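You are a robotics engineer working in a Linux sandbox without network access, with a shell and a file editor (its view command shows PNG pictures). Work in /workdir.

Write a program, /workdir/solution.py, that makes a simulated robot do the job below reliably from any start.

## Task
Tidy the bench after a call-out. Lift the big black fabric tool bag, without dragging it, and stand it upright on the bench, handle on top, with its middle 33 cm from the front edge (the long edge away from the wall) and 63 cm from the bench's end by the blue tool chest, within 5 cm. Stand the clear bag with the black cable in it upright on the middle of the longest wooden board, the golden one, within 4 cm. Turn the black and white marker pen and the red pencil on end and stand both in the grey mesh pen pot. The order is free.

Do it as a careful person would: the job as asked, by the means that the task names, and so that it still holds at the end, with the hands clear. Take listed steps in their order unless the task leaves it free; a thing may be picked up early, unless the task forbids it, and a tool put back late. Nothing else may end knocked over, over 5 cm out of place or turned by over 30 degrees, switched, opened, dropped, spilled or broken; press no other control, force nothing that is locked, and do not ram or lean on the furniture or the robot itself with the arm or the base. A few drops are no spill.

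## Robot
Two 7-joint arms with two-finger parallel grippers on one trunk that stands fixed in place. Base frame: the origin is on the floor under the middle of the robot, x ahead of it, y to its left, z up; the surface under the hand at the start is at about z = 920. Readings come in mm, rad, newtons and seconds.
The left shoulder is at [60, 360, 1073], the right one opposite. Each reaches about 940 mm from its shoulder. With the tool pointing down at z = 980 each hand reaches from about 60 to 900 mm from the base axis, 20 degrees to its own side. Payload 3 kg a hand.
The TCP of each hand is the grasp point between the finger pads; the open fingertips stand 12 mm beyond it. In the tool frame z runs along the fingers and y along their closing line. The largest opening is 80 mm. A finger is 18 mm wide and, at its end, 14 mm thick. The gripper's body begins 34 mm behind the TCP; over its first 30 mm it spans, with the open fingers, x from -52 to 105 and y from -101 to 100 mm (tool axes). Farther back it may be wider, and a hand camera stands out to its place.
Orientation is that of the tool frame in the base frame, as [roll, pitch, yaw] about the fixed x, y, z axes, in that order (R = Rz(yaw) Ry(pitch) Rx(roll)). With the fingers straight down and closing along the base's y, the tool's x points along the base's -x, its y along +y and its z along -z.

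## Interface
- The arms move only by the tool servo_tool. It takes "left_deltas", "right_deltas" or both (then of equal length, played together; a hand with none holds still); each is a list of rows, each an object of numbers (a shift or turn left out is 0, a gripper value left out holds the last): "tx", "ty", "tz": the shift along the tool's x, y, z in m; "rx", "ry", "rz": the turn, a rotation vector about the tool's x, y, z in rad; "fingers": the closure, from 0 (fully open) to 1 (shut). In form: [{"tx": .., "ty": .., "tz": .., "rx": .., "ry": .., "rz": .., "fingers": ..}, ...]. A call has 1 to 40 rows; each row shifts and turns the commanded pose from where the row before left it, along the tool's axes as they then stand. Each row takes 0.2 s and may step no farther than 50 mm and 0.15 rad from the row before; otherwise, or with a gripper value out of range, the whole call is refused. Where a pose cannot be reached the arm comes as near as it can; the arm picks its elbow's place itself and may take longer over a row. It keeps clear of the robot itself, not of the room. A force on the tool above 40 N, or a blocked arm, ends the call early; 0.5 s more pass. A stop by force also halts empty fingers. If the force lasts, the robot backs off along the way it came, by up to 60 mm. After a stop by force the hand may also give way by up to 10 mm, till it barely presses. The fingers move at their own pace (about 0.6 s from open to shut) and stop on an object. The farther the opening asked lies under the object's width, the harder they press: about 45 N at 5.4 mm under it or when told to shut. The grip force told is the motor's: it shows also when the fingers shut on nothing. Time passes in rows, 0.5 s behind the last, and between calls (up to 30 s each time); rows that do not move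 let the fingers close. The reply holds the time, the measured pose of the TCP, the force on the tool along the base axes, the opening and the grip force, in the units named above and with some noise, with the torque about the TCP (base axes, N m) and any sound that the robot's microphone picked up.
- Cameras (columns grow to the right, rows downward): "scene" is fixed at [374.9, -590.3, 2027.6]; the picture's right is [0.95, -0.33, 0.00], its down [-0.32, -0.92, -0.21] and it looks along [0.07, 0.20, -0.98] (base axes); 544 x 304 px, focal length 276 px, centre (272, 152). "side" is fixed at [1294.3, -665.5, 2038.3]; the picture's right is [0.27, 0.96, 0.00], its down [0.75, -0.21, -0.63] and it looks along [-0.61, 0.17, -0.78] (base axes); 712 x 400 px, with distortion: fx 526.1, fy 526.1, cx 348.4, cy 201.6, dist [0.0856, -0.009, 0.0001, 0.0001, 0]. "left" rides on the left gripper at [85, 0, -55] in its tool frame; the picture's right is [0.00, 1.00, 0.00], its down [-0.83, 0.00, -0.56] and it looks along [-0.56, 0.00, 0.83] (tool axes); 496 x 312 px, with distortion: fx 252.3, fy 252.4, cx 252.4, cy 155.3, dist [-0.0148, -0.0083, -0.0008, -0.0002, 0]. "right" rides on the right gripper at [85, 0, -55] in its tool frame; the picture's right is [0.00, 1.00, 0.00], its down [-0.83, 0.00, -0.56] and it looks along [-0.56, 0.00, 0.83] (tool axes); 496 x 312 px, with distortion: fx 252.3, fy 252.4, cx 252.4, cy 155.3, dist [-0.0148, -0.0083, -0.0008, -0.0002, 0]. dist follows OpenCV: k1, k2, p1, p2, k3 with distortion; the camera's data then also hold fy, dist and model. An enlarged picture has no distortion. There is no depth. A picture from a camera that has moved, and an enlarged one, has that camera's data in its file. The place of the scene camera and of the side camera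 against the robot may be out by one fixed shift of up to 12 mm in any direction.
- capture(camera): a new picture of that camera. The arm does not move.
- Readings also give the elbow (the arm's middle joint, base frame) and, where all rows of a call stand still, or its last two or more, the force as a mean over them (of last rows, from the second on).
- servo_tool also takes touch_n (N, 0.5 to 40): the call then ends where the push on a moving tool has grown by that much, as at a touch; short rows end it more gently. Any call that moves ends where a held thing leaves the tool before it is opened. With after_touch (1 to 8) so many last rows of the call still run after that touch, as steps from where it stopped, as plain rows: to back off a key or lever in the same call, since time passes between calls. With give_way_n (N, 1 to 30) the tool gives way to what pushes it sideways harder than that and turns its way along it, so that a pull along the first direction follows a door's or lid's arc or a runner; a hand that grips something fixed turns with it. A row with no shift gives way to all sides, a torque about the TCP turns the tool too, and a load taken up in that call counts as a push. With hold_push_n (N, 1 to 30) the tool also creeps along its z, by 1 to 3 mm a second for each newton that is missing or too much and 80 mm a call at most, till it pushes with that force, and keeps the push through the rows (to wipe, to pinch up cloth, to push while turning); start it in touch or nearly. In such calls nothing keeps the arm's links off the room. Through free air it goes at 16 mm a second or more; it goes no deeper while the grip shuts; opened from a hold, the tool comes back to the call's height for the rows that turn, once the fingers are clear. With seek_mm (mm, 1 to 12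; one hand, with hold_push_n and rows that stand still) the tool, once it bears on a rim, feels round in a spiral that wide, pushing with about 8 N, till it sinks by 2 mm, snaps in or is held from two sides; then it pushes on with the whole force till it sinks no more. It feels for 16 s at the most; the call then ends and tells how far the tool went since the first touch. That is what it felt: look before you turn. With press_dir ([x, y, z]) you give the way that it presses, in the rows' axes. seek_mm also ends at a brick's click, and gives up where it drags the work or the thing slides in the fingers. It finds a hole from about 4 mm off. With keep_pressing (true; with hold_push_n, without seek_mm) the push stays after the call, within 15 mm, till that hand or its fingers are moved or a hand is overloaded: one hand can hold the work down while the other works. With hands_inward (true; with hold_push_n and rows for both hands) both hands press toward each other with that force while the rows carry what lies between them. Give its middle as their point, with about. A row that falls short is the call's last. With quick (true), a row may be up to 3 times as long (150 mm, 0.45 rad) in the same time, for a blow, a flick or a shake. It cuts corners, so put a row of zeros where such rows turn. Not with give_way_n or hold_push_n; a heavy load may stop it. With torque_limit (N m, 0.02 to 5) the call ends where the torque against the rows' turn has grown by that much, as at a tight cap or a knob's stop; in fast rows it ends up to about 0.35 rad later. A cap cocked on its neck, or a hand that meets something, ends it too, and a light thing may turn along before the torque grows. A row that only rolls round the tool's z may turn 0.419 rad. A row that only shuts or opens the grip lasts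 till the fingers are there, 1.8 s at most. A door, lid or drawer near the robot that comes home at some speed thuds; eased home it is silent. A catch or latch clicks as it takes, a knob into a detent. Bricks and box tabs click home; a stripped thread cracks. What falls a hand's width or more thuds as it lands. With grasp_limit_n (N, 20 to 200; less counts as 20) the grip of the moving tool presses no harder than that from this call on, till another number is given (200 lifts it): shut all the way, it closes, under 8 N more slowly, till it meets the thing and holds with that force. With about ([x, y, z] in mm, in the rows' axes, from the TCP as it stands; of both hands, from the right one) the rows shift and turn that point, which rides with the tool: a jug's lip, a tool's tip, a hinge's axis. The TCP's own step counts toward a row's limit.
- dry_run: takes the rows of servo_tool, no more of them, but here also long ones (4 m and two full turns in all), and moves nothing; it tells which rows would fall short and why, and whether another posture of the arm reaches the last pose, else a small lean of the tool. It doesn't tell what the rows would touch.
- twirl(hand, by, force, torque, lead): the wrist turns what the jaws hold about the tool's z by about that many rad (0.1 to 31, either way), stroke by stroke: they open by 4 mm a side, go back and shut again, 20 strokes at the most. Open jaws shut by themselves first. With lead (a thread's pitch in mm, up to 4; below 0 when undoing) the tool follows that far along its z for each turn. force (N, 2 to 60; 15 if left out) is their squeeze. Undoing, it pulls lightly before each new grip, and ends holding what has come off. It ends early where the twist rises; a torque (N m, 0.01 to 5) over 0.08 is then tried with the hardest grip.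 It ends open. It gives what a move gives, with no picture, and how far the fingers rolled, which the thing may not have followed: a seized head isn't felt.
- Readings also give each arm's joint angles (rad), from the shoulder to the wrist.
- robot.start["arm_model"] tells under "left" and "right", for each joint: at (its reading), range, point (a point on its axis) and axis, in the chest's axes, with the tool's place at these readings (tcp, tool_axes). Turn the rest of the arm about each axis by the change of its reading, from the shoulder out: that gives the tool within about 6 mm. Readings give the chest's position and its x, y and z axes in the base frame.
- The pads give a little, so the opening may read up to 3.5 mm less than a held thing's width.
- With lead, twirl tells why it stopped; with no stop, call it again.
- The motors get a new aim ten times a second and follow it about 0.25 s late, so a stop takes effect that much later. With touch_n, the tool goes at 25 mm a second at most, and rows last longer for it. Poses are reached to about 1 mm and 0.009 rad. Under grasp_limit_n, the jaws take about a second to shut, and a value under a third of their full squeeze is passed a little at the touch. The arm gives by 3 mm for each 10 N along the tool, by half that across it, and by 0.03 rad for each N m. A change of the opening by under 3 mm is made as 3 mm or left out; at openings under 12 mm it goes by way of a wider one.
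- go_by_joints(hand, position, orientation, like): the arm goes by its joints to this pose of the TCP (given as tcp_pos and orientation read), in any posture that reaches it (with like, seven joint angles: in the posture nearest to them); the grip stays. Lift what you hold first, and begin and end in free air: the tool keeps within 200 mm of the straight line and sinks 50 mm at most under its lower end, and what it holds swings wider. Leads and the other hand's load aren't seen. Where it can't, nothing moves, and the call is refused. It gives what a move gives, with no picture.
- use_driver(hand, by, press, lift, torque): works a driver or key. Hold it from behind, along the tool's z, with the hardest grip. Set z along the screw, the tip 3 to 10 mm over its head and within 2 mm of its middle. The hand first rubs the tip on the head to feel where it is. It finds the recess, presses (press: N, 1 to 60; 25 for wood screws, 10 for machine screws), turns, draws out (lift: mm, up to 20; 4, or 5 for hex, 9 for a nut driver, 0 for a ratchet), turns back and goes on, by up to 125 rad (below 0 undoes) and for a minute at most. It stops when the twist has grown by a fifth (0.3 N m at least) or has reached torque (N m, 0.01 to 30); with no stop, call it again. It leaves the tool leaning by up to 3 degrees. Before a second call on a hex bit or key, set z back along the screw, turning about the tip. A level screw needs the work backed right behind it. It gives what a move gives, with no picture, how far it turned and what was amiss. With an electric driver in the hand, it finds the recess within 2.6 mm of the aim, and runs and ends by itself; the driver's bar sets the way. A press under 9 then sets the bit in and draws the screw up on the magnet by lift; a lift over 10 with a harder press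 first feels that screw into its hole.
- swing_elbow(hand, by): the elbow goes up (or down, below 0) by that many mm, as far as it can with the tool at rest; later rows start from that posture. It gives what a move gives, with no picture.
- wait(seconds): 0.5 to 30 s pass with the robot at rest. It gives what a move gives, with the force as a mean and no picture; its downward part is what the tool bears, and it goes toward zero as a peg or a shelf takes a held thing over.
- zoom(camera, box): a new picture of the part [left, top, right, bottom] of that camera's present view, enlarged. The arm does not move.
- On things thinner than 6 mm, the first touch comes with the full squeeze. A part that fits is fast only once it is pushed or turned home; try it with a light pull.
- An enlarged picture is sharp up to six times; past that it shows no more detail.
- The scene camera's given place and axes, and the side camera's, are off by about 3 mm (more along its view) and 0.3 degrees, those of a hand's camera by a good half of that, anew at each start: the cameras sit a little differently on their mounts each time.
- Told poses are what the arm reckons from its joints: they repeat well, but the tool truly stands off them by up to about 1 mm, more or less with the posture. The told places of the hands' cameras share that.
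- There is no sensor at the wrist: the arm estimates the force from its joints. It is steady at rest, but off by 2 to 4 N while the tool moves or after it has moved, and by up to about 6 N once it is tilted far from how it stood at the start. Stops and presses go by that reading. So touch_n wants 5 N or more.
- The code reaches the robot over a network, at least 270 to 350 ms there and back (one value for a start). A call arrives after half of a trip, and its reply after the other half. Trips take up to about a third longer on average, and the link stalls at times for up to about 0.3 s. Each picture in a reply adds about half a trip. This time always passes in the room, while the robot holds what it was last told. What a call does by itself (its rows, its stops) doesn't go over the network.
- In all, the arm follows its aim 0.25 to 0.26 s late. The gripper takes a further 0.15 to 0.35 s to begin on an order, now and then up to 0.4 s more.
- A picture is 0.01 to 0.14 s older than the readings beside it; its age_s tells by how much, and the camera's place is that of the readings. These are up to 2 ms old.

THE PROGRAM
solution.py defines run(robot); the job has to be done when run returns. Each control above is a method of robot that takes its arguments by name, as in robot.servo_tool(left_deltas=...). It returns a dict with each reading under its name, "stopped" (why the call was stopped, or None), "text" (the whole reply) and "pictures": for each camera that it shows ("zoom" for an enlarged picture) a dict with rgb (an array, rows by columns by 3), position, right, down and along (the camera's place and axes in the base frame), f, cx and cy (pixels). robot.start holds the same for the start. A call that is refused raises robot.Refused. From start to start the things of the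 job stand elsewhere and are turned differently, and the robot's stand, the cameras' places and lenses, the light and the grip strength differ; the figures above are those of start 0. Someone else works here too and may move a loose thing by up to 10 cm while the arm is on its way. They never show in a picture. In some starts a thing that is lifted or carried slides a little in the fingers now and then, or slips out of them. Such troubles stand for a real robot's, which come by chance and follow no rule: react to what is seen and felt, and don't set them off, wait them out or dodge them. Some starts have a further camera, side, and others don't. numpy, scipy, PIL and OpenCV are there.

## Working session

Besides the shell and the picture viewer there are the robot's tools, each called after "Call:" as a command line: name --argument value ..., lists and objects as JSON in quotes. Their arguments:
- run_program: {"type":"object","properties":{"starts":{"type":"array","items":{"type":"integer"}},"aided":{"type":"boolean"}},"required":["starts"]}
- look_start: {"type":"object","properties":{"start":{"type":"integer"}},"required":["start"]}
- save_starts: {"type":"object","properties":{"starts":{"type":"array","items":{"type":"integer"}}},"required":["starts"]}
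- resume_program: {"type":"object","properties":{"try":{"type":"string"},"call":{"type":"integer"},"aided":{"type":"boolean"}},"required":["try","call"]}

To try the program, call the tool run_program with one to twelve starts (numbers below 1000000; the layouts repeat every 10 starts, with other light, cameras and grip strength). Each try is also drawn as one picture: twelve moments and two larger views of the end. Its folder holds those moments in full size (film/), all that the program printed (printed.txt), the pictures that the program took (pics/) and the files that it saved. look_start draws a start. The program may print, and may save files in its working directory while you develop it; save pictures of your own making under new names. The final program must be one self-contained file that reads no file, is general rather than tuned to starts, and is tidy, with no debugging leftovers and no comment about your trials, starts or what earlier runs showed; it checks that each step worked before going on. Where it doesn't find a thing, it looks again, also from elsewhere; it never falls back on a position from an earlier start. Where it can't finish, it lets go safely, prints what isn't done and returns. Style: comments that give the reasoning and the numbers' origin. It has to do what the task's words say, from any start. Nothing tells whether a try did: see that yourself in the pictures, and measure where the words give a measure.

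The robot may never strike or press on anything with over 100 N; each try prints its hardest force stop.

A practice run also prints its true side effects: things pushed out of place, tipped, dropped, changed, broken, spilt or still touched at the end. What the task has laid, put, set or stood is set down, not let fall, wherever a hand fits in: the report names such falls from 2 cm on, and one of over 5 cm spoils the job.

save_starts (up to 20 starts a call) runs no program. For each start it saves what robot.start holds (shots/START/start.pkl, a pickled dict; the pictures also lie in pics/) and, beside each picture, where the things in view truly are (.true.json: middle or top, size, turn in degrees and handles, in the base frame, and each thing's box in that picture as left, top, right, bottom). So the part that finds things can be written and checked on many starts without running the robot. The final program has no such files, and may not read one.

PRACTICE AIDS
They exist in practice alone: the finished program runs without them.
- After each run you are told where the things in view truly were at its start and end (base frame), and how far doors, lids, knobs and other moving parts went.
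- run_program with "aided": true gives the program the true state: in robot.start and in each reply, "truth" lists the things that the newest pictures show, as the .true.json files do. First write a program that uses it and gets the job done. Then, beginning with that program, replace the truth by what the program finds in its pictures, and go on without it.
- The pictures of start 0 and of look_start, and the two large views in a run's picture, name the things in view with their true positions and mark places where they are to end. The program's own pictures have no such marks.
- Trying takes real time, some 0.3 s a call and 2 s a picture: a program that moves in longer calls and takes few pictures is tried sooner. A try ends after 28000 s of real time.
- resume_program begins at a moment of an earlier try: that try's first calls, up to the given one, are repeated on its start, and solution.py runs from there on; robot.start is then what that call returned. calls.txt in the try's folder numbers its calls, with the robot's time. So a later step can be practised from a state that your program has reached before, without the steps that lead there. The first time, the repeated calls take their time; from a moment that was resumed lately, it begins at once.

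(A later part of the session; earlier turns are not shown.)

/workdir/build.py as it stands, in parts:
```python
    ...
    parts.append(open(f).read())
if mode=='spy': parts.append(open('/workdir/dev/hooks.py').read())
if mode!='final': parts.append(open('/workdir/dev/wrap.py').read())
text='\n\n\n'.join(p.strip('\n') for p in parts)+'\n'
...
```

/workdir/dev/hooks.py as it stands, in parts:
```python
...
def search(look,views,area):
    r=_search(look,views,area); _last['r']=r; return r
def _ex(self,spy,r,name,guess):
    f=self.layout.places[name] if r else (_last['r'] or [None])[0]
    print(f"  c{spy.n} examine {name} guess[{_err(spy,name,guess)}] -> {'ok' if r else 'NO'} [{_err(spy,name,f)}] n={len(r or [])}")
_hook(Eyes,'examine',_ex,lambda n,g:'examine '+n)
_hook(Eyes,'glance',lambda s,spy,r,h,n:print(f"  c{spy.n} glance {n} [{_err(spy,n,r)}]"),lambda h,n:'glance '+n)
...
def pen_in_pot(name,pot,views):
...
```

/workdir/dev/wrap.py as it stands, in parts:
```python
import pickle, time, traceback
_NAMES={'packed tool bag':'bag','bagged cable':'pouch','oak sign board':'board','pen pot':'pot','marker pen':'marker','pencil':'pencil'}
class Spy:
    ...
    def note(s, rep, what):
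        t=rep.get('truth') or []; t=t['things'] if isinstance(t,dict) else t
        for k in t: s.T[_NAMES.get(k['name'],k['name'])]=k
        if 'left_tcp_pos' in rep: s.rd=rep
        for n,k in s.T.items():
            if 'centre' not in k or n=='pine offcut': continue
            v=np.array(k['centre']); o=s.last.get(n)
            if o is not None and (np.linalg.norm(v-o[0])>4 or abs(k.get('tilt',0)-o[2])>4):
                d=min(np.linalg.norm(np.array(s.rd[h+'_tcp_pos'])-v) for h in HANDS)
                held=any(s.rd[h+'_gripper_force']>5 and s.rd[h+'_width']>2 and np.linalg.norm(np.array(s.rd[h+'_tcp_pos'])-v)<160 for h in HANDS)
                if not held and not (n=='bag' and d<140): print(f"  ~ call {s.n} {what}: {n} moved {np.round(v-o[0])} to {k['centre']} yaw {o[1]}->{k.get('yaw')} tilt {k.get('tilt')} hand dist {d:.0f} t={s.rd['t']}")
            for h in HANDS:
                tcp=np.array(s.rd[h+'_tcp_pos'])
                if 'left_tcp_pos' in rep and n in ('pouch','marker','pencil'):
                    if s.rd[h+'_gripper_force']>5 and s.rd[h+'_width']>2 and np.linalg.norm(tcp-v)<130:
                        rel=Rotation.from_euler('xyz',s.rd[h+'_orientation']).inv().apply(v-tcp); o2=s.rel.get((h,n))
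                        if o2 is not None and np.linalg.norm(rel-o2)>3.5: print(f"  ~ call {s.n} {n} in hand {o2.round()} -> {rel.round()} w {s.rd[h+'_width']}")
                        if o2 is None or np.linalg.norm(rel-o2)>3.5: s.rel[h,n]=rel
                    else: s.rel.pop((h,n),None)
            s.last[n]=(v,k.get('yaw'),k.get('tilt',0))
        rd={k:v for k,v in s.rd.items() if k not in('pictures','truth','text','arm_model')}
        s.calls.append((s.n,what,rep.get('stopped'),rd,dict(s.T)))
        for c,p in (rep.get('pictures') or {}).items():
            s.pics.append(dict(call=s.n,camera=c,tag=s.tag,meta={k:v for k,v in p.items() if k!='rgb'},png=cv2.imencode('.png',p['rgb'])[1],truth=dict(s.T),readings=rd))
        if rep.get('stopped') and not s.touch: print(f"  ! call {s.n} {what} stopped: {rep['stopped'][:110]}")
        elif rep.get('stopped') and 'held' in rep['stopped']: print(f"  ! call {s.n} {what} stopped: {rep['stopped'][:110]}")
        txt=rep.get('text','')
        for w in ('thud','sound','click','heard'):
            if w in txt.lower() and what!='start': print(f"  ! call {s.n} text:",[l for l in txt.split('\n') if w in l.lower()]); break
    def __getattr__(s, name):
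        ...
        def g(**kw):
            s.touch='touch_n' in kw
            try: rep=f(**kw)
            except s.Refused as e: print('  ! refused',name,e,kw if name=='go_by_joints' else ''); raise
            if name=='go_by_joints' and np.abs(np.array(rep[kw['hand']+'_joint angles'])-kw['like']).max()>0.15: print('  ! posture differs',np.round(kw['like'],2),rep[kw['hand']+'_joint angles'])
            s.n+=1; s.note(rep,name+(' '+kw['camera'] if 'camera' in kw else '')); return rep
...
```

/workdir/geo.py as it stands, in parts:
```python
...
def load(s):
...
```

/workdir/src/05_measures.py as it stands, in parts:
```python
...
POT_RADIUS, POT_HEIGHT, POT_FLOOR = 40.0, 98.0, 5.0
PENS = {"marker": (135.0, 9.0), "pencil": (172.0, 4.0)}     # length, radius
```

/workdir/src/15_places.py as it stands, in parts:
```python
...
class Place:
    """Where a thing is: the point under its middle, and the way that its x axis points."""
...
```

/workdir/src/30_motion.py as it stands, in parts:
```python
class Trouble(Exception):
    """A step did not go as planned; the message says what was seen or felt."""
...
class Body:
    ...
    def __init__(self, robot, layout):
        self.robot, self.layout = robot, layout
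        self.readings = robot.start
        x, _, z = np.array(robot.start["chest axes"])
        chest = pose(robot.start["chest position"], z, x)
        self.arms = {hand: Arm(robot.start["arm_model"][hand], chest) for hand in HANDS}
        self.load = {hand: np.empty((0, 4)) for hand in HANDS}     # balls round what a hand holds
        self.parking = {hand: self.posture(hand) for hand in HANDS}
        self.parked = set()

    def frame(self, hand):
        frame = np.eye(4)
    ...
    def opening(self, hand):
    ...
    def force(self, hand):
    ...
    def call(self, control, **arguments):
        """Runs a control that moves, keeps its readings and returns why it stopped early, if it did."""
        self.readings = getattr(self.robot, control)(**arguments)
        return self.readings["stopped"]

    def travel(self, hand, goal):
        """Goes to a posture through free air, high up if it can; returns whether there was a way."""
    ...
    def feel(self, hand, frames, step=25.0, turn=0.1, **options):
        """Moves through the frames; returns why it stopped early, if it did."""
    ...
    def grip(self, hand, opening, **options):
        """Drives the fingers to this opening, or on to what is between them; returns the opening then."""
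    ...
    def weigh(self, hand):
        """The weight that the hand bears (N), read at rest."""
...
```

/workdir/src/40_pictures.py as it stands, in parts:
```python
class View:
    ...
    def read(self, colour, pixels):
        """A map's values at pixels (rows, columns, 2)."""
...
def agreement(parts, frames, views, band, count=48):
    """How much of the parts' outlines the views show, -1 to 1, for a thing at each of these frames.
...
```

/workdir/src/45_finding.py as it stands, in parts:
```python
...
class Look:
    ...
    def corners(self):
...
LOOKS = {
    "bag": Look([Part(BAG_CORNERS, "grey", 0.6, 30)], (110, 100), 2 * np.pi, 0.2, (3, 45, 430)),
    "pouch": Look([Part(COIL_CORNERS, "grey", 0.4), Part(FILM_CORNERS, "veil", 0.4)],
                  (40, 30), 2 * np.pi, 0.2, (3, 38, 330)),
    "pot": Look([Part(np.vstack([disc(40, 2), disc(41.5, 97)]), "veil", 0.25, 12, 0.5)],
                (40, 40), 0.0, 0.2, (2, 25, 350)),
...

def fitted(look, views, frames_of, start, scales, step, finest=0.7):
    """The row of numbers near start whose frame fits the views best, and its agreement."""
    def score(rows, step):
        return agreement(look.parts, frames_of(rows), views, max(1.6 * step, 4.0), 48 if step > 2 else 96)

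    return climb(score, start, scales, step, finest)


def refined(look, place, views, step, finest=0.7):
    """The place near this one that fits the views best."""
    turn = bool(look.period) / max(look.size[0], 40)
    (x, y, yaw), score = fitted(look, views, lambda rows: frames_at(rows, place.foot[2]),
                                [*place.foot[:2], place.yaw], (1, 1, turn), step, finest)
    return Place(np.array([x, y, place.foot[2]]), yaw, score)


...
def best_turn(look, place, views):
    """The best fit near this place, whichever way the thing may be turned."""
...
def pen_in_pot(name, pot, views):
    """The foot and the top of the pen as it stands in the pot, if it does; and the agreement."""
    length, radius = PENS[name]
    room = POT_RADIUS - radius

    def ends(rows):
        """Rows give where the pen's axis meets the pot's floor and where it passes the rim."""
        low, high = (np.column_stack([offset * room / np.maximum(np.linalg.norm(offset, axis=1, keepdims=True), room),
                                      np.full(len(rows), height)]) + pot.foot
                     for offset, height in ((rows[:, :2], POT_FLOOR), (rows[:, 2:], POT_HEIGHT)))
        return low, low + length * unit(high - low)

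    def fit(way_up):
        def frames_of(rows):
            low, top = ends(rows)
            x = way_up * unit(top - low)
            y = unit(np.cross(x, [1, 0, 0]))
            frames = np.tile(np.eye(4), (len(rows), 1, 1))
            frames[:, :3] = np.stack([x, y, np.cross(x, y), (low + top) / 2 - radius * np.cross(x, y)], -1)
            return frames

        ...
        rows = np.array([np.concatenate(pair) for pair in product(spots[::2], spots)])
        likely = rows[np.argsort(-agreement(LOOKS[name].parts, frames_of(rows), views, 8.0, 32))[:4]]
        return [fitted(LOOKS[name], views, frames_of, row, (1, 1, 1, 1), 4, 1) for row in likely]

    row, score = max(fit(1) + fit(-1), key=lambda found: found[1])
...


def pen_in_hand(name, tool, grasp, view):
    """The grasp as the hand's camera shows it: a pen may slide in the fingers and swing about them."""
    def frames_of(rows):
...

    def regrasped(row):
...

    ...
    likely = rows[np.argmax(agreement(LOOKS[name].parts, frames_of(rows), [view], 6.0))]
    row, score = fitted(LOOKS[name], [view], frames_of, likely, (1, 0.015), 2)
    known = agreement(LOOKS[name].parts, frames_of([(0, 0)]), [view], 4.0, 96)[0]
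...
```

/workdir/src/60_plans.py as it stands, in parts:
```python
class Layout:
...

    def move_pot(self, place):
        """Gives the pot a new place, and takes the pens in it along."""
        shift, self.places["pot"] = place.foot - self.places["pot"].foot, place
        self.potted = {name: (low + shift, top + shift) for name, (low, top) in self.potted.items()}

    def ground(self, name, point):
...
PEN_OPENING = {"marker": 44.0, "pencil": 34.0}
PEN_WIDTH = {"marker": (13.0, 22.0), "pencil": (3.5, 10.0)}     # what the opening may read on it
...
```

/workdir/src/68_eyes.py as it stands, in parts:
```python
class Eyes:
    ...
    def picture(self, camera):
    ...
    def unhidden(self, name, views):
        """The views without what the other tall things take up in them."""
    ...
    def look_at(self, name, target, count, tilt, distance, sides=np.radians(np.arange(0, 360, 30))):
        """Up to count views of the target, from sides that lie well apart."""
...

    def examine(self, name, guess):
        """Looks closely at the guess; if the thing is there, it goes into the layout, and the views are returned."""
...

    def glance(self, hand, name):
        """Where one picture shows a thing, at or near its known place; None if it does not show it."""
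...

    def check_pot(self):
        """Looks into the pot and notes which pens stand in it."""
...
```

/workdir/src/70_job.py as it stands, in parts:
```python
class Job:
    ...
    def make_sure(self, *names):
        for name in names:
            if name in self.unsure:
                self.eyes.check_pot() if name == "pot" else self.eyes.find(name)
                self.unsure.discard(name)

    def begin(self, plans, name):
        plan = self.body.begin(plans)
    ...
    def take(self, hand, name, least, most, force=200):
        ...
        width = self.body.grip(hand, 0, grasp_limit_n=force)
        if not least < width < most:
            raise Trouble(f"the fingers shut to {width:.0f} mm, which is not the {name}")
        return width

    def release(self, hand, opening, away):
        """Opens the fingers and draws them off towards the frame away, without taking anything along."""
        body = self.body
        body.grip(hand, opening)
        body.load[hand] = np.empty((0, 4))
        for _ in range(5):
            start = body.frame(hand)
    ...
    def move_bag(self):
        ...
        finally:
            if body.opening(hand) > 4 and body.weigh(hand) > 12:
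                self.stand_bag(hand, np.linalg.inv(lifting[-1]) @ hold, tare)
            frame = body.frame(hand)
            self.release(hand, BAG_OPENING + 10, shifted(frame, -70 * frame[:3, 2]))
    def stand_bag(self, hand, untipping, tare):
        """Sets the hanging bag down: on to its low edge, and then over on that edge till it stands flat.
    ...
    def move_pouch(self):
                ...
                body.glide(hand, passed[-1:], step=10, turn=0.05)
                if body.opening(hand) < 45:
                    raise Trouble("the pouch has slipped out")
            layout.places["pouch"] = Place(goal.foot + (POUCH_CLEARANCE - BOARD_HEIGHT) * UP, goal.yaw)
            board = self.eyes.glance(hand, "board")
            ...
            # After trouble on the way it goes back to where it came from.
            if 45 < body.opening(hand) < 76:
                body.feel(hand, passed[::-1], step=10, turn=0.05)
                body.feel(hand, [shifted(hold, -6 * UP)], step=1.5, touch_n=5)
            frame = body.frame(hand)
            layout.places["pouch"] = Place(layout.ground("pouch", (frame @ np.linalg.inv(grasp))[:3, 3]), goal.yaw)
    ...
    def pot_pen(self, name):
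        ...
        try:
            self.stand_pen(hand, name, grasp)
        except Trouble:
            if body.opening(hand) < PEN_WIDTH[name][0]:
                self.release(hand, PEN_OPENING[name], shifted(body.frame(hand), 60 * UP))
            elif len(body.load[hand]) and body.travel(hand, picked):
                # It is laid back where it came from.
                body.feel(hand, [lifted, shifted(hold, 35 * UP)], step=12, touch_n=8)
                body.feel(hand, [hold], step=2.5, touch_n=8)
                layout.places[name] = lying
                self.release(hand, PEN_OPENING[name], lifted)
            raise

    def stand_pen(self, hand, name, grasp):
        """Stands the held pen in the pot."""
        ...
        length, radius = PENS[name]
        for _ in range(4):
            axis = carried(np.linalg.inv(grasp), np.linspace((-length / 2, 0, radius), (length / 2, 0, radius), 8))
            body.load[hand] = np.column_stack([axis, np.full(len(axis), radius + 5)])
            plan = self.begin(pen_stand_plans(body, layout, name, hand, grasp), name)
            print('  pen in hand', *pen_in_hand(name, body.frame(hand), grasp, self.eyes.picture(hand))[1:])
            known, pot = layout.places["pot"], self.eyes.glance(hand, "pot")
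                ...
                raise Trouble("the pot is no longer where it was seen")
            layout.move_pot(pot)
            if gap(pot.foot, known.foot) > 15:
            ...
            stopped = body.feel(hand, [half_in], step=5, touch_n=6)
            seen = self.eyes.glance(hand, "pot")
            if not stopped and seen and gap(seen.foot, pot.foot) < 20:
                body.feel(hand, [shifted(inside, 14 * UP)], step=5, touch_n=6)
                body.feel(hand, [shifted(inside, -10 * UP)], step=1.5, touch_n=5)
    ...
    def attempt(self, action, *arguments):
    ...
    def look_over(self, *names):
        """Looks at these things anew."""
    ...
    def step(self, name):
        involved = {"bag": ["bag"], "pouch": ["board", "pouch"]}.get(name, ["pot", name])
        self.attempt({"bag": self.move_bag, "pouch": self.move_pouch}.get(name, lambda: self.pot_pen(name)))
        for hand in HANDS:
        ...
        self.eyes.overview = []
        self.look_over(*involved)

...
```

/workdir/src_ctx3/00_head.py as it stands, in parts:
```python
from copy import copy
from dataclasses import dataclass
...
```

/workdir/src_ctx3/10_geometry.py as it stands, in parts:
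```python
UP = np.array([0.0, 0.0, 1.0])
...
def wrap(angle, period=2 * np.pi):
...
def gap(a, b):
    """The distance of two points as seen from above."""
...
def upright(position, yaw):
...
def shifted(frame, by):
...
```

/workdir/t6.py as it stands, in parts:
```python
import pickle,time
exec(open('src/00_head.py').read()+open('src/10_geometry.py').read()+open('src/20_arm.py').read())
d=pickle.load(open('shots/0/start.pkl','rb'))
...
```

```bash
cd /workdir && python - <<'E'
def sub(path, old, new, count=1):
    s=open(path).read(); assert old in s, (path, old[:60]); open(path,'w').write(s.replace(old,new,count))
p='src/45_finding.py'
sub(p,'def fitted(look, views,','def fitted(parts, views,')
sub(p,'return agreement(look.parts, frames_of(rows), views, max(1.6','return agreement(parts, frames_of(rows), views, max(1.6')
sub(p,'''fitted(look, views, lambda rows: frames_at''','''fitted(look.parts, views, lambda rows: frames_at''')
sub(p,'''    room = POT_RADIUS - radius

''','''    room = POT_RADIUS - radius
    parts = [part for part in LOOKS[name].parts if part.colour != "veil"]      # the mesh is as grey as a pen

''')
sub(p,'agreement(LOOKS[name].parts, frames_of(rows), views, 8.0, 32)','agreement(parts, frames_of(rows), views, 8.0, 32)')
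sub(p,'[fitted(LOOKS[name], views, frames_of','[fitted(parts, views, frames_of')
sub(p,'fitted(LOOKS[name], [view]','fitted(LOOKS[name].parts, [view]')
sub(p,'(40, 30), 2 * np.pi, 0.2,','(40, 30), 2 * np.pi, 0.31,')
p='src/30_motion.py'
sub(p,'''        self.parked = set()
''','''        self.parked = set()
        self.holding = False
''')
sub(p,'''        return self.readings["stopped"]
''','''        stopped = self.readings["stopped"]
        if self.holding and stopped and "left the tool" in stopped:
            self.holding = False
            raise Trouble("it has slipped out of the fingers")
        return stopped
''')
p='src/68_eyes.py'
s=open(p).read()
a=s.index('    def examine('); b=s.index('    def glance(')
s=s[:a]+'''    def examine(self, name, guess, extra=0):
        """Looks closely at the guess; if the thing is there, it goes into the layout, and the views are returned."""
        look = LOOKS[name]
        count, tilt, distance = look.close
        middle = guess.foot + look.corners[:, 2].max() / 2 * UP
        views = self.unhidden(name, self.look_at(name, middle, count + extra, tilt, distance))
        for fit in search(look, views, guess.surroundings)[:1] if views else []:
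            ground = self.layout.ground(name, fit.foot)
            if ground[2] != fit.foot[2]:
                fit = best_turn(look, Place(ground, fit.yaw), views)
            if fit.score >= look.enough:
                self.layout.put(name, fit)
                return views
        return None

    def find(self, name, extra=0):
        """Places a thing by close looks: where it was last, or else at the likeliest places in ever more views."""
        if name in self.layout.places:
            # It may have been moved between two of the views, so a second set is taken.
            for more in (extra, 1):
                views = self.examine(name, self.layout.places[name], more)
                if views:
                    return views
            del self.layout.places[name]
            self.overview = []
        for more_views in (None if self.overview else self.survey, self.sweep):
            if more_views:
                more_views()
            for guess in search(LOOKS[name], self.unhidden(name, self.overview), self.layout.bench.work_area):
                views = self.examine(name, guess, extra)
                if views:
                    return views
        self.overview = []
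        raise Trouble(f"the {name} is not to be seen")

    def find_in_pot(self, name):
        """Looks into the pot, from more sides if need be; returns whether this pen stands in it."""
        for extra in (0, 2):
            views = self.find("pot", extra)
            ends, agreed = pen_in_pot(name, self.layout.places["pot"], views)
            if agreed > 0.2:
                self.layout.potted[name] = ends
                return True
        self.layout.potted.pop(name, None)
        return False

    def locate(self, name):
        """Brings a thing's entry in the layout up to date. A pen may lie on the bench or stand in the pot."""
        if name in self.layout.potted and self.find_in_pot(name):
            return
        try:
            self.find(name)
        except Trouble:
            if name not in PENS or not self.find_in_pot(name):
                raise

'''+s[b:s.index('    def check_pot')].rstrip()+'\n'
open(p,'w').write(s)
sub('src/60_plans.py','''    def move_pot(self, place):
        """Gives the pot a new place, and takes the pens in it along."""
        shift, self.places["pot"] = place.foot - self.places["pot"].foot, place
        self.potted = {name: (low + shift, top + shift) for name, (low, top) in self.potted.items()}
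''','''    def put(self, name, place):
        """Gives a thing a new place; the pot takes the pens in it along."""
        if name == "pot" and name in self.places:
            shift = place.foot - self.places[name].foot
            self.potted = {pen: (low + shift, top + shift) for pen, (low, top) in self.potted.items()}
        self.places[name] = place
''')
p='src/70_job.py'
sub(p,'''                self.eyes.check_pot() if name == "pot" else self.eyes.find(name)
''','''                self.eyes.locate(name)
''')
sub(p,'''        if not least < width < most:
            raise Trouble(f"the fingers shut to {width:.0f} mm, which is not the {name}")
''','''        if not least < width < most:
            raise Trouble(f"the fingers shut to {width:.0f} mm, which is not the {name}")
        self.body.holding = True
''')
sub(p,'''        body.grip(hand, opening)
        body.load[hand] = np.empty((0, 4))
''','''        body.holding, body.load[hand] = False, np.empty((0, 4))
        body.grip(hand, opening)
''')
sub(p,'''            if body.opening(hand) > 4 and body.weigh(hand) > 12:
                self.stand_bag(hand, np.linalg.inv(lifting[-1]) @ hold, tare)
            frame''','''            with suppress(Trouble):
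                if body.holding and body.force(hand)[2] - tare[2] < -12:
                    self.stand_bag(hand, np.linalg.inv(lifting[-1]) @ hold, tare)
            frame''')
sub(p,'''                if body.opening(hand) < 45:
                    raise Trouble("the pouch has slipped out")
''','')
sub(p,'''            if 45 < body.opening(hand) < 76:
                body.feel(hand, passed[::-1], step=10, turn=0.05)
                body.feel(hand, [shifted(hold, -6 * UP)], step=1.5, touch_n=5)
''','''            with suppress(Trouble):
                if body.holding:
                    body.feel(hand, passed[::-1], step=10, turn=0.05)
                    body.feel(hand, [shifted(hold, -6 * UP)], step=1.5, touch_n=5)
''')
sub(p,"self.stand_pen(hand, name, grasp)\n","self.stand_pen(hand, name, grasp, end)\n")
sub(p,"def stand_pen(self, hand, name, grasp):","def stand_pen(self, hand, name, grasp, end):")
sub(p,'''            if body.opening(hand) < PEN_WIDTH[name][0]:
                self.release(hand, PEN_OPENING[name], shifted(body.frame(hand), 60 * UP))
            elif len(body.load[hand]) and body.travel(hand, picked):
                # It is laid back where it came from.
                body.feel(hand, [lifted, shifted(hold, 35 * UP)], step=12, touch_n=8)
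                body.feel(hand, [hold], step=2.5, touch_n=8)
                layout.places[name] = lying
                self.release(hand, PEN_OPENING[name], lifted)
            raise''','''            # It is laid back where it came from.
            with suppress(Trouble):
                if body.holding and body.travel(hand, picked):
                    body.feel(hand, [lifted, shifted(hold, 35 * UP)], step=12, touch_n=8)
                    body.feel(hand, [hold], step=2.5, touch_n=8)
            layout.places[name] = Place(layout.ground(name, body.frame(hand)[:3, 3]), lying.yaw)
            self.release(hand, PEN_OPENING[name], shifted(body.frame(hand), 100 * UP))
            raise''')
sub(p,"*pen_in_hand(name, body.frame(hand), grasp, self.eyes.picture(hand))[1:])","*np.round(np.hstack(pen_in_hand(name, body.frame(hand), upright(np.zeros(3), end * np.pi) @ grasp, self.eyes.picture(hand))[1:]), 2))")
sub(p,'layout.move_pot(pot)','layout.put("pot", pot)')
sub(p,'''        for _ in range(4):
            axis''','''        doubted = False
        for _ in range(4):
            axis''')
sub(p,'''            seen = self.eyes.glance(hand, "pot")
            if not stopped and seen and gap(seen.foot, pot.foot) < 20:
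''','''            seen = pot if doubted else self.eyes.glance(hand, "pot")
            doubted = True
            if not stopped and seen and gap(seen.foot, pot.foot) < 20:
''')
sub(p,'''        for name in names:
            if name in self.layout.potted:
                self.unsure.discard(name)
            else:
                self.attempt(self.make_sure, name)
''','''        for name in names:
            self.attempt(self.make_sure, name)
''')
sub(p,'''.get(name, ["pot", name])''','''.get(name, [name] if name in self.layout.potted else ["pot", name])''')
s=open(p).read()
a=s.index('        involved = '); b=s.index('        self.attempt({"bag"')
line=s[a:b]; s=s[:a]+s[b:]; s=s.replace("        self.look_over(*involved)",line+"        self.look_over(*involved)")
open(p,'w').write(s)
sub('src/00_head.py','from copy import copy','from contextlib import suppress\nfrom copy import copy')
sub('dev/hooks.py',"def _ex(self,spy,r,name,guess):","def _ex(self,spy,r,name,guess,*a):")
sub('dev/hooks.py',"lambda n,g:'examine '+n","lambda n,*a:'examine '+n")
sub('dev/wrap.py',"if name=='go_by_joints' and np.abs(np.array(rep[kw['hand']+'_joint angles'])-kw['like']).max()>0.15:","if name=='go_by_joints' and np.abs(np.array(rep[kw['hand']+'_joint angles'])-kw['like']).max()>0.45:")
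sub('dev/wrap.py',"np.linalg.norm(tcp-v)<130:","np.linalg.norm(tcp-v)<130 and n==('pouch' if s.rd[h+'_width']>40 else 'marker' if s.rd[h+'_width']>12 else 'pencil'):")
# keep the tool reply short: full log goes to a file, only the essentials are printed
s=open('dev/wrap.py').read()
s=s.replace("import pickle, time, traceback\n","""import pickle, time, traceback, builtins
_LOG=[]
def print(*a,**k):
    line=' '.join(map(str,a)); _LOG.append(line)
    if not line.startswith('  '): builtins.print(line[:300] if 'Traceback' not in line else line[-400:])
""").replace("        T=spy.T\n","        T=spy.T; open('full.txt','w').write('\\n'.join(_LOG)+'\\n')\n")
open('dev/wrap.py','w').write(s)
E
python build.py spy
```

```text
1697 lines
```

Call:
run_program --starts '[0,2,3,5,6,7,8,9,11,14]' --aided true

```text
start 0: the program ran to its end; ended at 443 s after 203 calls; force stops 0; side effects: none; picture: runs/014_start0/film.png
truly, at the start (base frame, mm): packed tool bag middle [466.0, -315.0, 1042.0], turned -93.0 degrees; bench wing top top [670.0, -170.0, 920.0], turned -90.0 degrees; bagged cable middle [534.0, -598.0, 1020.0], turned -64.0 degrees; oak sign board middle [740.0, -480.0, 929.0], turned -90.0 degrees; marker pen middle [249.0, -724.0, 929.0], turned 84.0 degrees; pen pot middle [493.0, -765.0, 969.0], turned -49.0 degrees; pencil middle [267.0, -497.0, 924.0], turned -64.0 degrees; sponge middle [525.0, 65.0, 936.0]; bench brush middle [635.0, 90.0, 959.0], turned -88.0 degrees; rubber stamp middle [500.0, 175.0, 959.0], turned -78.0 degrees
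truly, at the end (base frame, mm): packed tool bag middle [499.0, -183.0, 1042.0], turned -90.0 degrees; bench wing top top [670.0, -170.0, 920.0], turned -90.0 degrees; bagged cable middle [742.0, -481.0, 1038.0], turned -64.0 degrees; oak sign board middle [740.0, -480.0, 929.0], turned -90.0 degrees; marker pen middle [496.0, -781.0, 989.0], turned 115.0 degrees; pen pot middle [493.0, -765.0, 969.0], turned -49.0 degrees; pencil middle [509.0, -777.0, 997.0], turned -71.0 degrees
truly, parts that move: letter c key slides from 0 (shut) to 2 (open) mm: -0 at the start, -0 to -0 on the way, -0 at the end
Trouble: the pencil is no longer where it was seen
Not done: []
END bag off 21 tilt 0 | pouch off 2 tilt 0 [938.0, 1138.0] | marker off 16 tilt 68 z [923.0, 1056.0] | pencil off 20 tilt 62 z [923.0, 1072.0] | calls 203 pics 56 t 443.1 real 480

start 2: the program ran to its end; ended at 481 s after 216 calls; force stops 0; side effects: none; picture: runs/014_start2/film.png
truly, at the start (base frame, mm): packed tool bag middle [489.0, 489.0, 1042.0], turned -45.0 degrees; bench wing top top [523.0, 778.0, 920.0], turned -45.0 degrees; bagged cable middle [615.0, 311.0, 1020.0], turned -82.0 degrees; oak sign board middle [792.0, 608.0, 929.0], turned -45.0 degrees; marker pen middle [526.0, 173.0, 929.0], turned -61.0 degrees; pen pot middle [694.0, 157.0, 969.0], turned 106.0 degrees; pencil middle [395.0, 294.0, 924.0], turned -82.0 degrees
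truly, at the end (base frame, mm): packed tool bag middle [409.0, 645.0, 1042.0], turned -45.0 degrees; bench wing top top [523.0, 778.0, 920.0], turned -45.0 degrees; bagged cable middle [791.0, 612.0, 1038.0], turned -2.0 degrees; oak sign board middle [792.0, 608.0, 929.0], turned -45.0 degrees; marker pen middle [709.0, 145.0, 990.0], turned 89.0 degrees; pen pot middle [694.0, 157.0, 969.0], turned 106.0 degrees; pencil middle [698.0, 141.0, 996.0], turned -76.0 degrees
truly, parts that move: spray bottle trigger turns from 0 (shut) to 20 (open) degrees: -0 at the start, -0 to -0 on the way, -0 at the end
Trouble: the marker is no longer where it was seen
Not done: []
END bag off 24 tilt 0 | pouch off 4 tilt 0 [938.0, 1138.0] | marker off 19 tilt 110 z [923.0, 1057.0] | pencil off 16 tilt 54 z [923.0, 1068.0] | calls 216 pics 56 t 480.8 real 498

start 3: the program ran to its end; ended at 471 s after 217 calls; force stops 0; side effects: none; picture: runs/014_start3/film.png
truly, at the start (base frame, mm): packed tool bag middle [633.0, 507.0, 1042.0], turned 179.0 degrees; bench wing top top [820.0, 680.0, 920.0], turned -90.0 degrees; bagged cable middle [700.0, 294.0, 1020.0], turned 179.0 degrees; oak sign board middle [890.0, 370.0, 929.0], turned -90.0 degrees; marker pen middle [379.0, 126.0, 929.0], turned -143.0 degrees; pen pot middle [503.0, 193.0, 969.0], turned -90.0 degrees; pencil middle [365.0, 440.0, 924.0], turned 67.0 degrees
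truly, at the end (base frame, mm): packed tool bag middle [649.0, 667.0, 1042.0], turned -180.0 degrees; bench wing top top [820.0, 680.0, 920.0], turned -90.0 degrees; bagged cable middle [893.0, 373.0, 1038.0], turned 180.0 degrees; oak sign board middle [890.0, 370.0, 929.0], turned -90.0 degrees; marker pen middle [455.0, 247.0, 930.0], turned -93.0 degrees; pen pot middle [503.0, 193.0, 969.0], turned -90.0 degrees; pencil middle [495.0, 207.0, 995.0], turned -52.0 degrees
truly, parts that move: spray bottle trigger turns from 0 (shut) to 20 (open) degrees: -0 at the start, -0 to -0 on the way, -0 at the end
Trouble: it has slipped out of the fingers
Trouble: it has slipped out of the fingers
Trouble: no way to handle the marker was found
Not done: ['marker']
END bag off 21 tilt 0 | pouch off 4 tilt 0 [938.0, 1138.0] | marker off 72 tilt 36 z [916.0, 943.0] | pencil off 16 tilt 55 z [922.0, 1067.0] | calls 217 pics 59 t 470.9 real 489

start 5: the program ran to its end; ended at 503 s after 224 calls; force stops 0; side effects: none; picture: runs/014_start5/film.png
truly, at the start (base frame, mm): packed tool bag middle [541.0, 50.0, 1042.0], turned -90.0 degrees; bench wing top top [770.0, 230.0, 920.0], turned -90.0 degrees; bagged cable middle [631.0, -308.0, 1020.0], turned 2.0 degrees; oak sign board middle [840.0, -80.0, 929.0], turned -90.0 degrees; marker pen middle [358.0, -84.0, 929.0], turned 67.0 degrees; pen pot middle [526.0, -169.0, 969.0], turned 142.0 degrees; pencil middle [371.0, 242.0, 924.0], turned 179.0 degrees; bench brush middle [735.0, 490.0, 959.0], turned -88.0 degrees; sponge middle [625.0, 465.0, 936.0]
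truly, at the end (base frame, mm): packed tool bag middle [598.0, 215.0, 1042.0], turned -90.0 degrees; bench wing top top [770.0, 230.0, 920.0], turned -90.0 degrees; bagged cable middle [840.0, -82.0, 1038.0], turned 2.0 degrees; oak sign board middle [840.0, -80.0, 929.0], turned -90.0 degrees; marker pen middle [534.0, -183.0, 989.0], turned 110.0 degrees; pen pot middle [526.0, -169.0, 969.0], turned 142.0 degrees; pencil middle [522.0, -151.0, 997.0], turned 75.0 degrees
truly, parts that move: letter c key slides from 0 (shut) to 2 (open) mm: -0 at the start, -0 to -0 on the way, -0 at the end; spray bottle trigger turns from 0 (shut) to 20 (open) degrees: -0 at the start, -0 to -0 on the way, -0 at the end
Trouble: the pencil is no longer where it was seen
Not done: []
END bag off 23 tilt 0 | pouch off 2 tilt 0 [938.0, 1138.0] | marker off 16 tilt 68 z [923.0, 1056.0] | pencil off 18 tilt 67 z [923.0, 1071.0] | calls 224 pics 58 t 502.7 real 505

start 6: the program ran to its end; ended at 527 s after 227 calls; force stops 0; side effects: none; picture: runs/014_start6/film.png
truly, at the start (base frame, mm): packed tool bag middle [502.0, 156.0, 1042.0], turned -94.0 degrees; bench wing top top [720.0, 380.0, 920.0], turned -90.0 degrees; bagged cable middle [597.0, -109.0, 1020.0], turned -104.0 degrees; oak sign board middle [834.0, 100.0, 929.0], turned -84.0 degrees; marker pen middle [283.0, -219.0, 929.0], turned -22.0 degrees; pen pot middle [358.0, -103.0, 969.0], turned 146.0 degrees; pencil middle [307.0, 189.0, 924.0], turned 70.0 degrees; spare collet middle [710.0, -180.0, 929.0], turned -90.0 degrees
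truly, at the end (base frame, mm): packed tool bag middle [547.0, 369.0, 1042.0], turned -90.0 degrees; bench wing top top [720.0, 380.0, 920.0], turned -90.0 degrees; bagged cable middle [835.0, 102.0, 1038.0], turned -44.0 degrees; oak sign board middle [834.0, 100.0, 929.0], turned -85.0 degrees; marker pen middle [283.0, -219.0, 929.0], turned -22.0 degrees; pen pot middle [358.0, -103.0, 969.0], turned 146.0 degrees; pencil middle [348.0, -116.0, 995.0], turned 72.0 degrees
truly, parts that move: spray bottle trigger turns from 0 (shut) to 20 (open) degrees: -0 at the start, -0 to -0 on the way, -0 at the end
Trouble: the fingers shut to 0 mm, which is not the marker
Trouble: the fingers shut to 0 mm, which is not the marker
Trouble: the fingers shut to 0 mm, which is not the marker
Not done: ['marker']
END bag off 21 tilt 0 | pouch off 2 tilt 0 [938.0, 1138.0] | marker off 138 tilt 0 z [920.0, 938.0] | pencil off 16 tilt 63 z [922.0, 1069.0] | calls 227 pics 59 t 527.3 real 508

start 7: the program ran to its end; ended at 587 s after 270 calls; force stops 1, the hardest at 40 N; side effects: packed tool bag was let fall 3 cm into its place; picture: runs/014_start7/film.png
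truly, at the start (base frame, mm): packed tool bag middle [513.0, -290.0, 1042.0], turned -86.0 degrees; bench wing top top [670.0, -70.0, 920.0], turned -90.0 degrees; bagged cable middle [570.0, -584.0, 1020.0], turned -161.0 degrees; oak sign board middle [740.0, -380.0, 929.0], turned -90.0 degrees; marker pen middle [234.0, -655.0, 929.0], turned 7.0 degrees; pen pot middle [224.0, -559.0, 969.0], turned 155.0 degrees; pencil middle [308.0, -414.0, 924.0], turned -121.0 degrees; sponge middle [525.0, 165.0, 936.0]; bench brush middle [635.0, 190.0, 959.0], turned -88.0 degrees
truly, at the end (base frame, mm): packed tool bag middle [502.0, -91.0, 1042.0], turned -91.0 degrees; bench wing top top [670.0, -70.0, 920.0], turned -90.0 degrees; bagged cable middle [745.0, -377.0, 1038.0], turned -164.0 degrees; oak sign board middle [746.0, -380.0, 929.0], turned -89.0 degrees; marker pen middle [225.0, -543.0, 990.0], turned 84.0 degrees; pen pot middle [224.0, -559.0, 969.0], turned 155.0 degrees; pencil middle [236.0, -547.0, 995.0], turned -113.0 degrees
truly, parts that move: spray bottle trigger turns from 0 (shut) to 20 (open) degrees: -0 at the start, -0 to -0 on the way, -0 at the end
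Trouble: stopped in row 14 (right hand): the force on the tool passed its limit at 40 N (the readings are from after the stop); the commanded pose is now the measured one
Trouble: no way to handle the pouch was found
Trouble: it has slipped out of the fingers
Trouble: no way to handle the pencil was found
Trouble: it has slipped out of the fingers
Not done: []
END bag off 25 tilt 0 | pouch off 3 tilt 0 [938.0, 1138.0] | marker off 16 tilt 69 z [923.0, 1056.0] | pencil off 17 tilt 55 z [923.0, 1068.0] | calls 270 pics 77 t 587.3 real 596

start 8: the program ran to its end; ended at 558 s after 245 calls; force stops 1, the hardest at 40 N; side effects: none; picture: runs/014_start8/film.png
truly, at the start (base frame, mm): packed tool bag middle [647.0, 162.0, 1042.0], turned -94.0 degrees; bench wing top top [820.0, 280.0, 920.0], turned -90.0 degrees; bagged cable middle [595.0, -314.0, 1020.0], turned -129.0 degrees; oak sign board middle [890.0, -30.0, 929.0], turned -90.0 degrees; marker pen middle [406.0, -163.0, 929.0], turned 166.0 degrees; pen pot middle [583.0, -57.0, 969.0], turned 43.0 degrees; pencil middle [390.0, 307.0, 924.0], turned -129.0 degrees
truly, at the end (base frame, mm): packed tool bag middle [638.0, 265.0, 1042.0], turned -90.0 degrees; bench wing top top [820.0, 280.0, 920.0], turned -90.0 degrees; bagged cable middle [887.0, -35.0, 1038.0], turned -149.0 degrees; oak sign board middle [890.0, -30.0, 929.0], turned -90.0 degrees; marker pen middle [586.0, -73.0, 990.0], turned -61.0 degrees; pen pot middle [583.0, -57.0, 969.0], turned 43.0 degrees; pencil middle [572.0, -44.0, 996.0], turned 148.0 degrees
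truly, parts that move: spray bottle trigger turns from 0 (shut) to 20 (open) degrees: -0 at the start, -0 to -0 on the way, -0 at the end
Trouble: the fingers shut to 14 mm, which is not the pencil
Not done: []
END bag off 31 tilt 0 | pouch off 6 tilt 0 [938.0, 1138.0] | marker off 16 tilt 69 z [923.0, 1056.0] | pencil off 17 tilt 77 z [923.0, 1069.0] | calls 245 pics 58 t 557.4 real 524

start 9: the program ran to its end; ended at 575 s after 249 calls; force stops 0; side effects: none; picture: runs/014_start9/film.png
truly, at the start (base frame, mm): packed tool bag middle [508.0, 127.0, 1042.0], turned 87.0 degrees; bench wing top top [720.0, 280.0, 920.0], turned -90.0 degrees; bagged cable middle [607.0, -282.0, 1020.0], turned 119.0 degrees; oak sign board middle [778.0, -40.0, 929.0], turned -101.0 degrees; marker pen middle [275.0, -254.0, 929.0], turned 134.0 degrees; pen pot middle [414.0, -148.0, 969.0], turned 116.0 degrees; pencil middle [276.0, -6.0, 924.0], turned -58.0 degrees; spare collet middle [710.0, -280.0, 929.0], turned -90.0 degrees; maple plaque middle [790.0, 280.0, 929.0], turned -90.0 degrees
truly, at the end (base frame, mm): packed tool bag middle [550.0, 262.0, 1042.0], turned 90.0 degrees; bench wing top top [720.0, 280.0, 920.0], turned -90.0 degrees; bagged cable middle [779.0, -40.0, 1038.0], turned 159.0 degrees; oak sign board middle [778.0, -40.0, 929.0], turned -101.0 degrees; marker pen middle [275.0, -254.0, 929.0], turned 134.0 degrees; pen pot middle [414.0, -148.0, 969.0], turned 116.0 degrees; pencil middle [416.0, -133.0, 995.0], turned -90.0 degrees
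truly, parts that move: letter c key slides from 0 (shut) to 2 (open) mm: -0 at the start, -0 to -0 on the way, -0 at the end; spray bottle trigger turns from 0 (shut) to 20 (open) degrees: -0 at the start, -0 to -0 on the way, -0 at the end
Trouble: the fingers shut to 0 mm, which is not the marker
Trouble: the fingers shut to 0 mm, which is not the marker
Trouble: the fingers shut to 0 mm, which is not the marker
Not done: ['marker']
END bag off 23 tilt 0 | pouch off 1 tilt 0 [938.0, 1138.0] | marker off 175 tilt 0 z [920.0, 938.0] | pencil off 15 tilt 60 z [922.0, 1068.0] | calls 240 pics 59 t 574.7 real 546

start 11: the program ran to its end; ended at 417 s after 188 calls; force stops 0; side effects: none; picture: runs/014_start11/film.png
truly, at the start (base frame, mm): packed tool bag middle [497.0, 347.0, 1042.0], turned -93.0 degrees; bench wing top top [720.0, 480.0, 920.0], turned -90.0 degrees; bagged cable middle [621.0, 71.0, 1020.0], turned -178.0 degrees; oak sign board middle [790.0, 170.0, 929.0], turned -90.0 degrees; marker pen middle [405.0, -65.0, 929.0], turned -10.0 degrees; pen pot middle [443.0, 98.0, 969.0], turned -4.0 degrees; pencil middle [301.0, 418.0, 924.0], turned 72.0 degrees; sponge middle [575.0, 715.0, 936.0]; bench brush middle [685.0, 740.0, 959.0], turned -88.0 degrees; spare collet middle [710.0, -80.0, 929.0], turned -90.0 degrees; maple plaque middle [790.0, 480.0, 929.0], turned -90.0 degrees
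truly, at the end (base frame, mm): packed tool bag middle [550.0, 469.0, 1042.0], turned -90.0 degrees; bench wing top top [720.0, 480.0, 920.0], turned -90.0 degrees; bagged cable middle [792.0, 171.0, 1038.0], turned -178.0 degrees; oak sign board middle [790.0, 170.0, 929.0], turned -90.0 degrees; marker pen middle [456.0, 105.0, 989.0], turned 18.0 degrees; pen pot middle [443.0, 98.0, 969.0], turned -4.0 degrees; pencil middle [460.0, 92.0, 995.0], turned -169.0 degrees
truly, parts that move: spray bottle trigger turns from 0 (shut) to 20 (open) degrees: -0 at the start, -0 to -0 on the way, -0 at the end
Not done: []
END bag off 19 tilt 0 | pouch off 2 tilt 0 [938.0, 1138.0] | marker off 15 tilt 67 z [923.0, 1055.0] | pencil off 18 tilt 56 z [922.0, 1068.0] | calls 188 pics 51 t 417.3 real 469

start 14: the program ran to its end; ended at 577 s after 267 calls; force stops 0; side effects: none; picture: runs/014_start14/film.png
truly, at the start (base frame, mm): packed tool bag middle [626.0, 311.0, 1042.0], turned -86.0 degrees; bench wing top top [820.0, 480.0, 920.0], turned -90.0 degrees; bagged cable middle [549.0, -110.0, 1020.0], turned -3.0 degrees; oak sign board middle [806.0, 55.0, 929.0], turned -6.0 degrees; marker pen middle [386.0, -67.0, 929.0], turned -78.0 degrees; pen pot middle [456.0, 67.0, 969.0], turned -107.0 degrees; pencil middle [390.0, 238.0, 924.0], turned -124.0 degrees
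truly, at the end (base frame, mm): packed tool bag middle [645.0, 465.0, 1042.0], turned -90.0 degrees; bench wing top top [820.0, 480.0, 920.0], turned -90.0 degrees; bagged cable middle [564.0, -117.0, 1020.0], turned -18.0 degrees; oak sign board middle [806.0, 55.0, 929.0], turned -6.0 degrees; marker pen middle [396.0, -62.0, 930.0], turned -74.0 degrees; pen pot middle [456.0, 67.0, 969.0], turned -107.0 degrees; pencil middle [390.0, 238.0, 924.0], turned -124.0 degrees
truly, parts that move: spray bottle trigger turns from 0 (shut) to 20 (open) degrees: -0 at the start, -0 to -0 on the way, -0 at the end
Trouble: the board is no longer where it was seen
Trouble: no way to handle the marker was found
Trouble: no way to handle the pencil was found
Trouble: the board is no longer where it was seen
Trouble: it has slipped out of the fingers
Trouble: no way to handle the pencil was found
Trouble: the board is no longer where it was seen
Trouble: no way to handle the marker was found
Trouble: no way to handle the pencil was found
Not done: ['pouch', 'marker', 'pencil']
END bag off 25 tilt 0 | pouch off 297 tilt 0 [920.0, 1120.0] | marker off 142 tilt 36 z [916.0, 943.0] | pencil off 183 tilt 0 z [920.0, 928.0] | calls 267 pics 73 t 576.5 real 580
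```

```bash
cd /workdir && f(){ echo "== $1"; sed -n "/begin bag/,\$p" runs/$1/full.txt | grep -vE "examine (bag|board|pot|pouch).*-> ok|glance (bag|pouch|pot) \[-?[0-9],-?[0-9]," | cut -c1-175; }; f 014_start3; f 014_start6 | head -14; f 014_start9 | head -12
```

```text
== 014_start3
  c54 begin bag left merit 0.48 t=127
  c59 take bag's handle left w=12.3 F=29.7
  c93 begin pouch left merit 0.83 t=213
  c98 take pouch left w=65.1 F=17.8
  c104 glance board [3,1,-1° s0.36]
  c128 begin marker left merit 0.96 t=281
  c130 glance marker [-0,-2,1° s0.56]
  c132 glance marker [-0,-1,1° s0.60]
  c134 take marker left w=19.3 F=30.2
  c137 begin marker left merit 0.99 t=308
  pen in hand 0.5 -0.84 0.32 0.16
  ~ call 140 servo_tool: marker moved [  21.  -37. -246.] to [446.0, 236.0, 929.0] yaw -90.0->-90.0 tilt 18 hand dist 272 t=310.8
  ! call 140 servo_tool stopped: stopped in row 5 (left hand): the held thing left the tool; the commanded pose is now the measured one
  ! call 140 text: ['heard: thud']
Trouble: it has slipped out of the fingers
  c150 examine marker guess[14,6,-52° s1.00] -> ok [1,-3,-2° s0.42] n=1
  c158 begin pencil right merit 0.74 t=348
  c160 glance pencil [7,1,1° s0.72]
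  c162 glance pencil [7,1,0° s0.70]
  c164 take pencil right w=5.5 F=29.8
  c168 begin pencil right merit 0.97 t=371
  pen in hand -21.0 0.55 0.81 0.72
  ~ call 176 servo_tool: pencil moved [ -4.  11. -14.] to [495.0, 207.0, 995.0] yaw -48.0->-52.0 tilt 55 hand dist 66 t=389.9
  pen_in_pot pencil s0.69 err [ 1. -3. -1.] true off 20
  c189 begin marker left merit -0.18 t=415
  c191 glance marker [-1,2,-2° s0.54]
  c193 glance marker [0,3,-3° s0.55]
  c195 take marker left w=15.3 F=30.1
  ~ call 196 servo_tool: marker moved [ 8. 11.  1.] to [455.0, 247.0, 930.0] yaw -93.0->-93.0 tilt 36 hand dist 95 t=434.8
  ! call 196 servo_tool stopped: stopped in row 7 (left hand): the held thing left the tool; the commanded pose is now the measured one
Trouble: it has slipped out of the fingers
  c208 examine marker guess[12,-6,0° s0.55] -> ok [4,3,-1° s0.51] n=1
Trouble: no way to handle the marker was found
  c215 examine marker guess[4,3,-1° s0.51] -> ok [6,0,0° s0.47] n=1
Not done: ['marker']
== 014_start6
  c61 begin bag left merit 0.97 t=151
  c66 take bag's handle left w=11.0 F=39.8
  c100 begin pouch left merit 0.80 t=237
  c105 take pouch left w=64.7 F=17.5
  c113 glance board [2,5,-4° s0.21]
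  c137 begin marker left merit 0.94 t=314
  c139 glance marker [-0,1,-1° s0.57]
  c141 glance marker [1,1,-2° s0.58]
Trouble: the fingers shut to 0 mm, which is not the marker
  c154 examine marker guess[1,1,-2° s0.58] -> ok [-1,2,-3° s0.47] n=1
  c158 begin pencil left merit 0.97 t=366
  c160 glance pencil [4,1,0° s0.76]
  c162 glance pencil [2,0,0° s0.77]
== 014_start9
  c56 begin bag left merit 0.97 t=139
  c61 take bag's handle left w=11.9 F=39.0
  c94 begin pouch right merit 0.82 t=227
  c99 take pouch right w=65.0 F=17.4
  c107 glance board [-2,4,1° s0.37]
  ! refused go_by_joints it found no way there; nothing moved {'hand': 'left', 'position': [243.65518082722042, -213.0529024529054, 1085.9920124579398], 'like': [0.82286995748
  ! refused go_by_joints it found no way there; nothing moved {'hand': 'left', 'position': [243.65518082722042, -213.0529024529054, 1085.9920124579398], 'like': [0.82286995748
  ! refused go_by_joints it found no way there; nothing moved {'hand': 'left', 'position': [243.65518082722042, -213.0529024529054, 1085.9920124579398], 'like': [0.82286995748
  c139 begin marker left merit 0.95 t=321
  c141 glance marker [-2,-1,-2° s0.52]
  c143 glance marker [-2,-0,-2° s0.50]
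```

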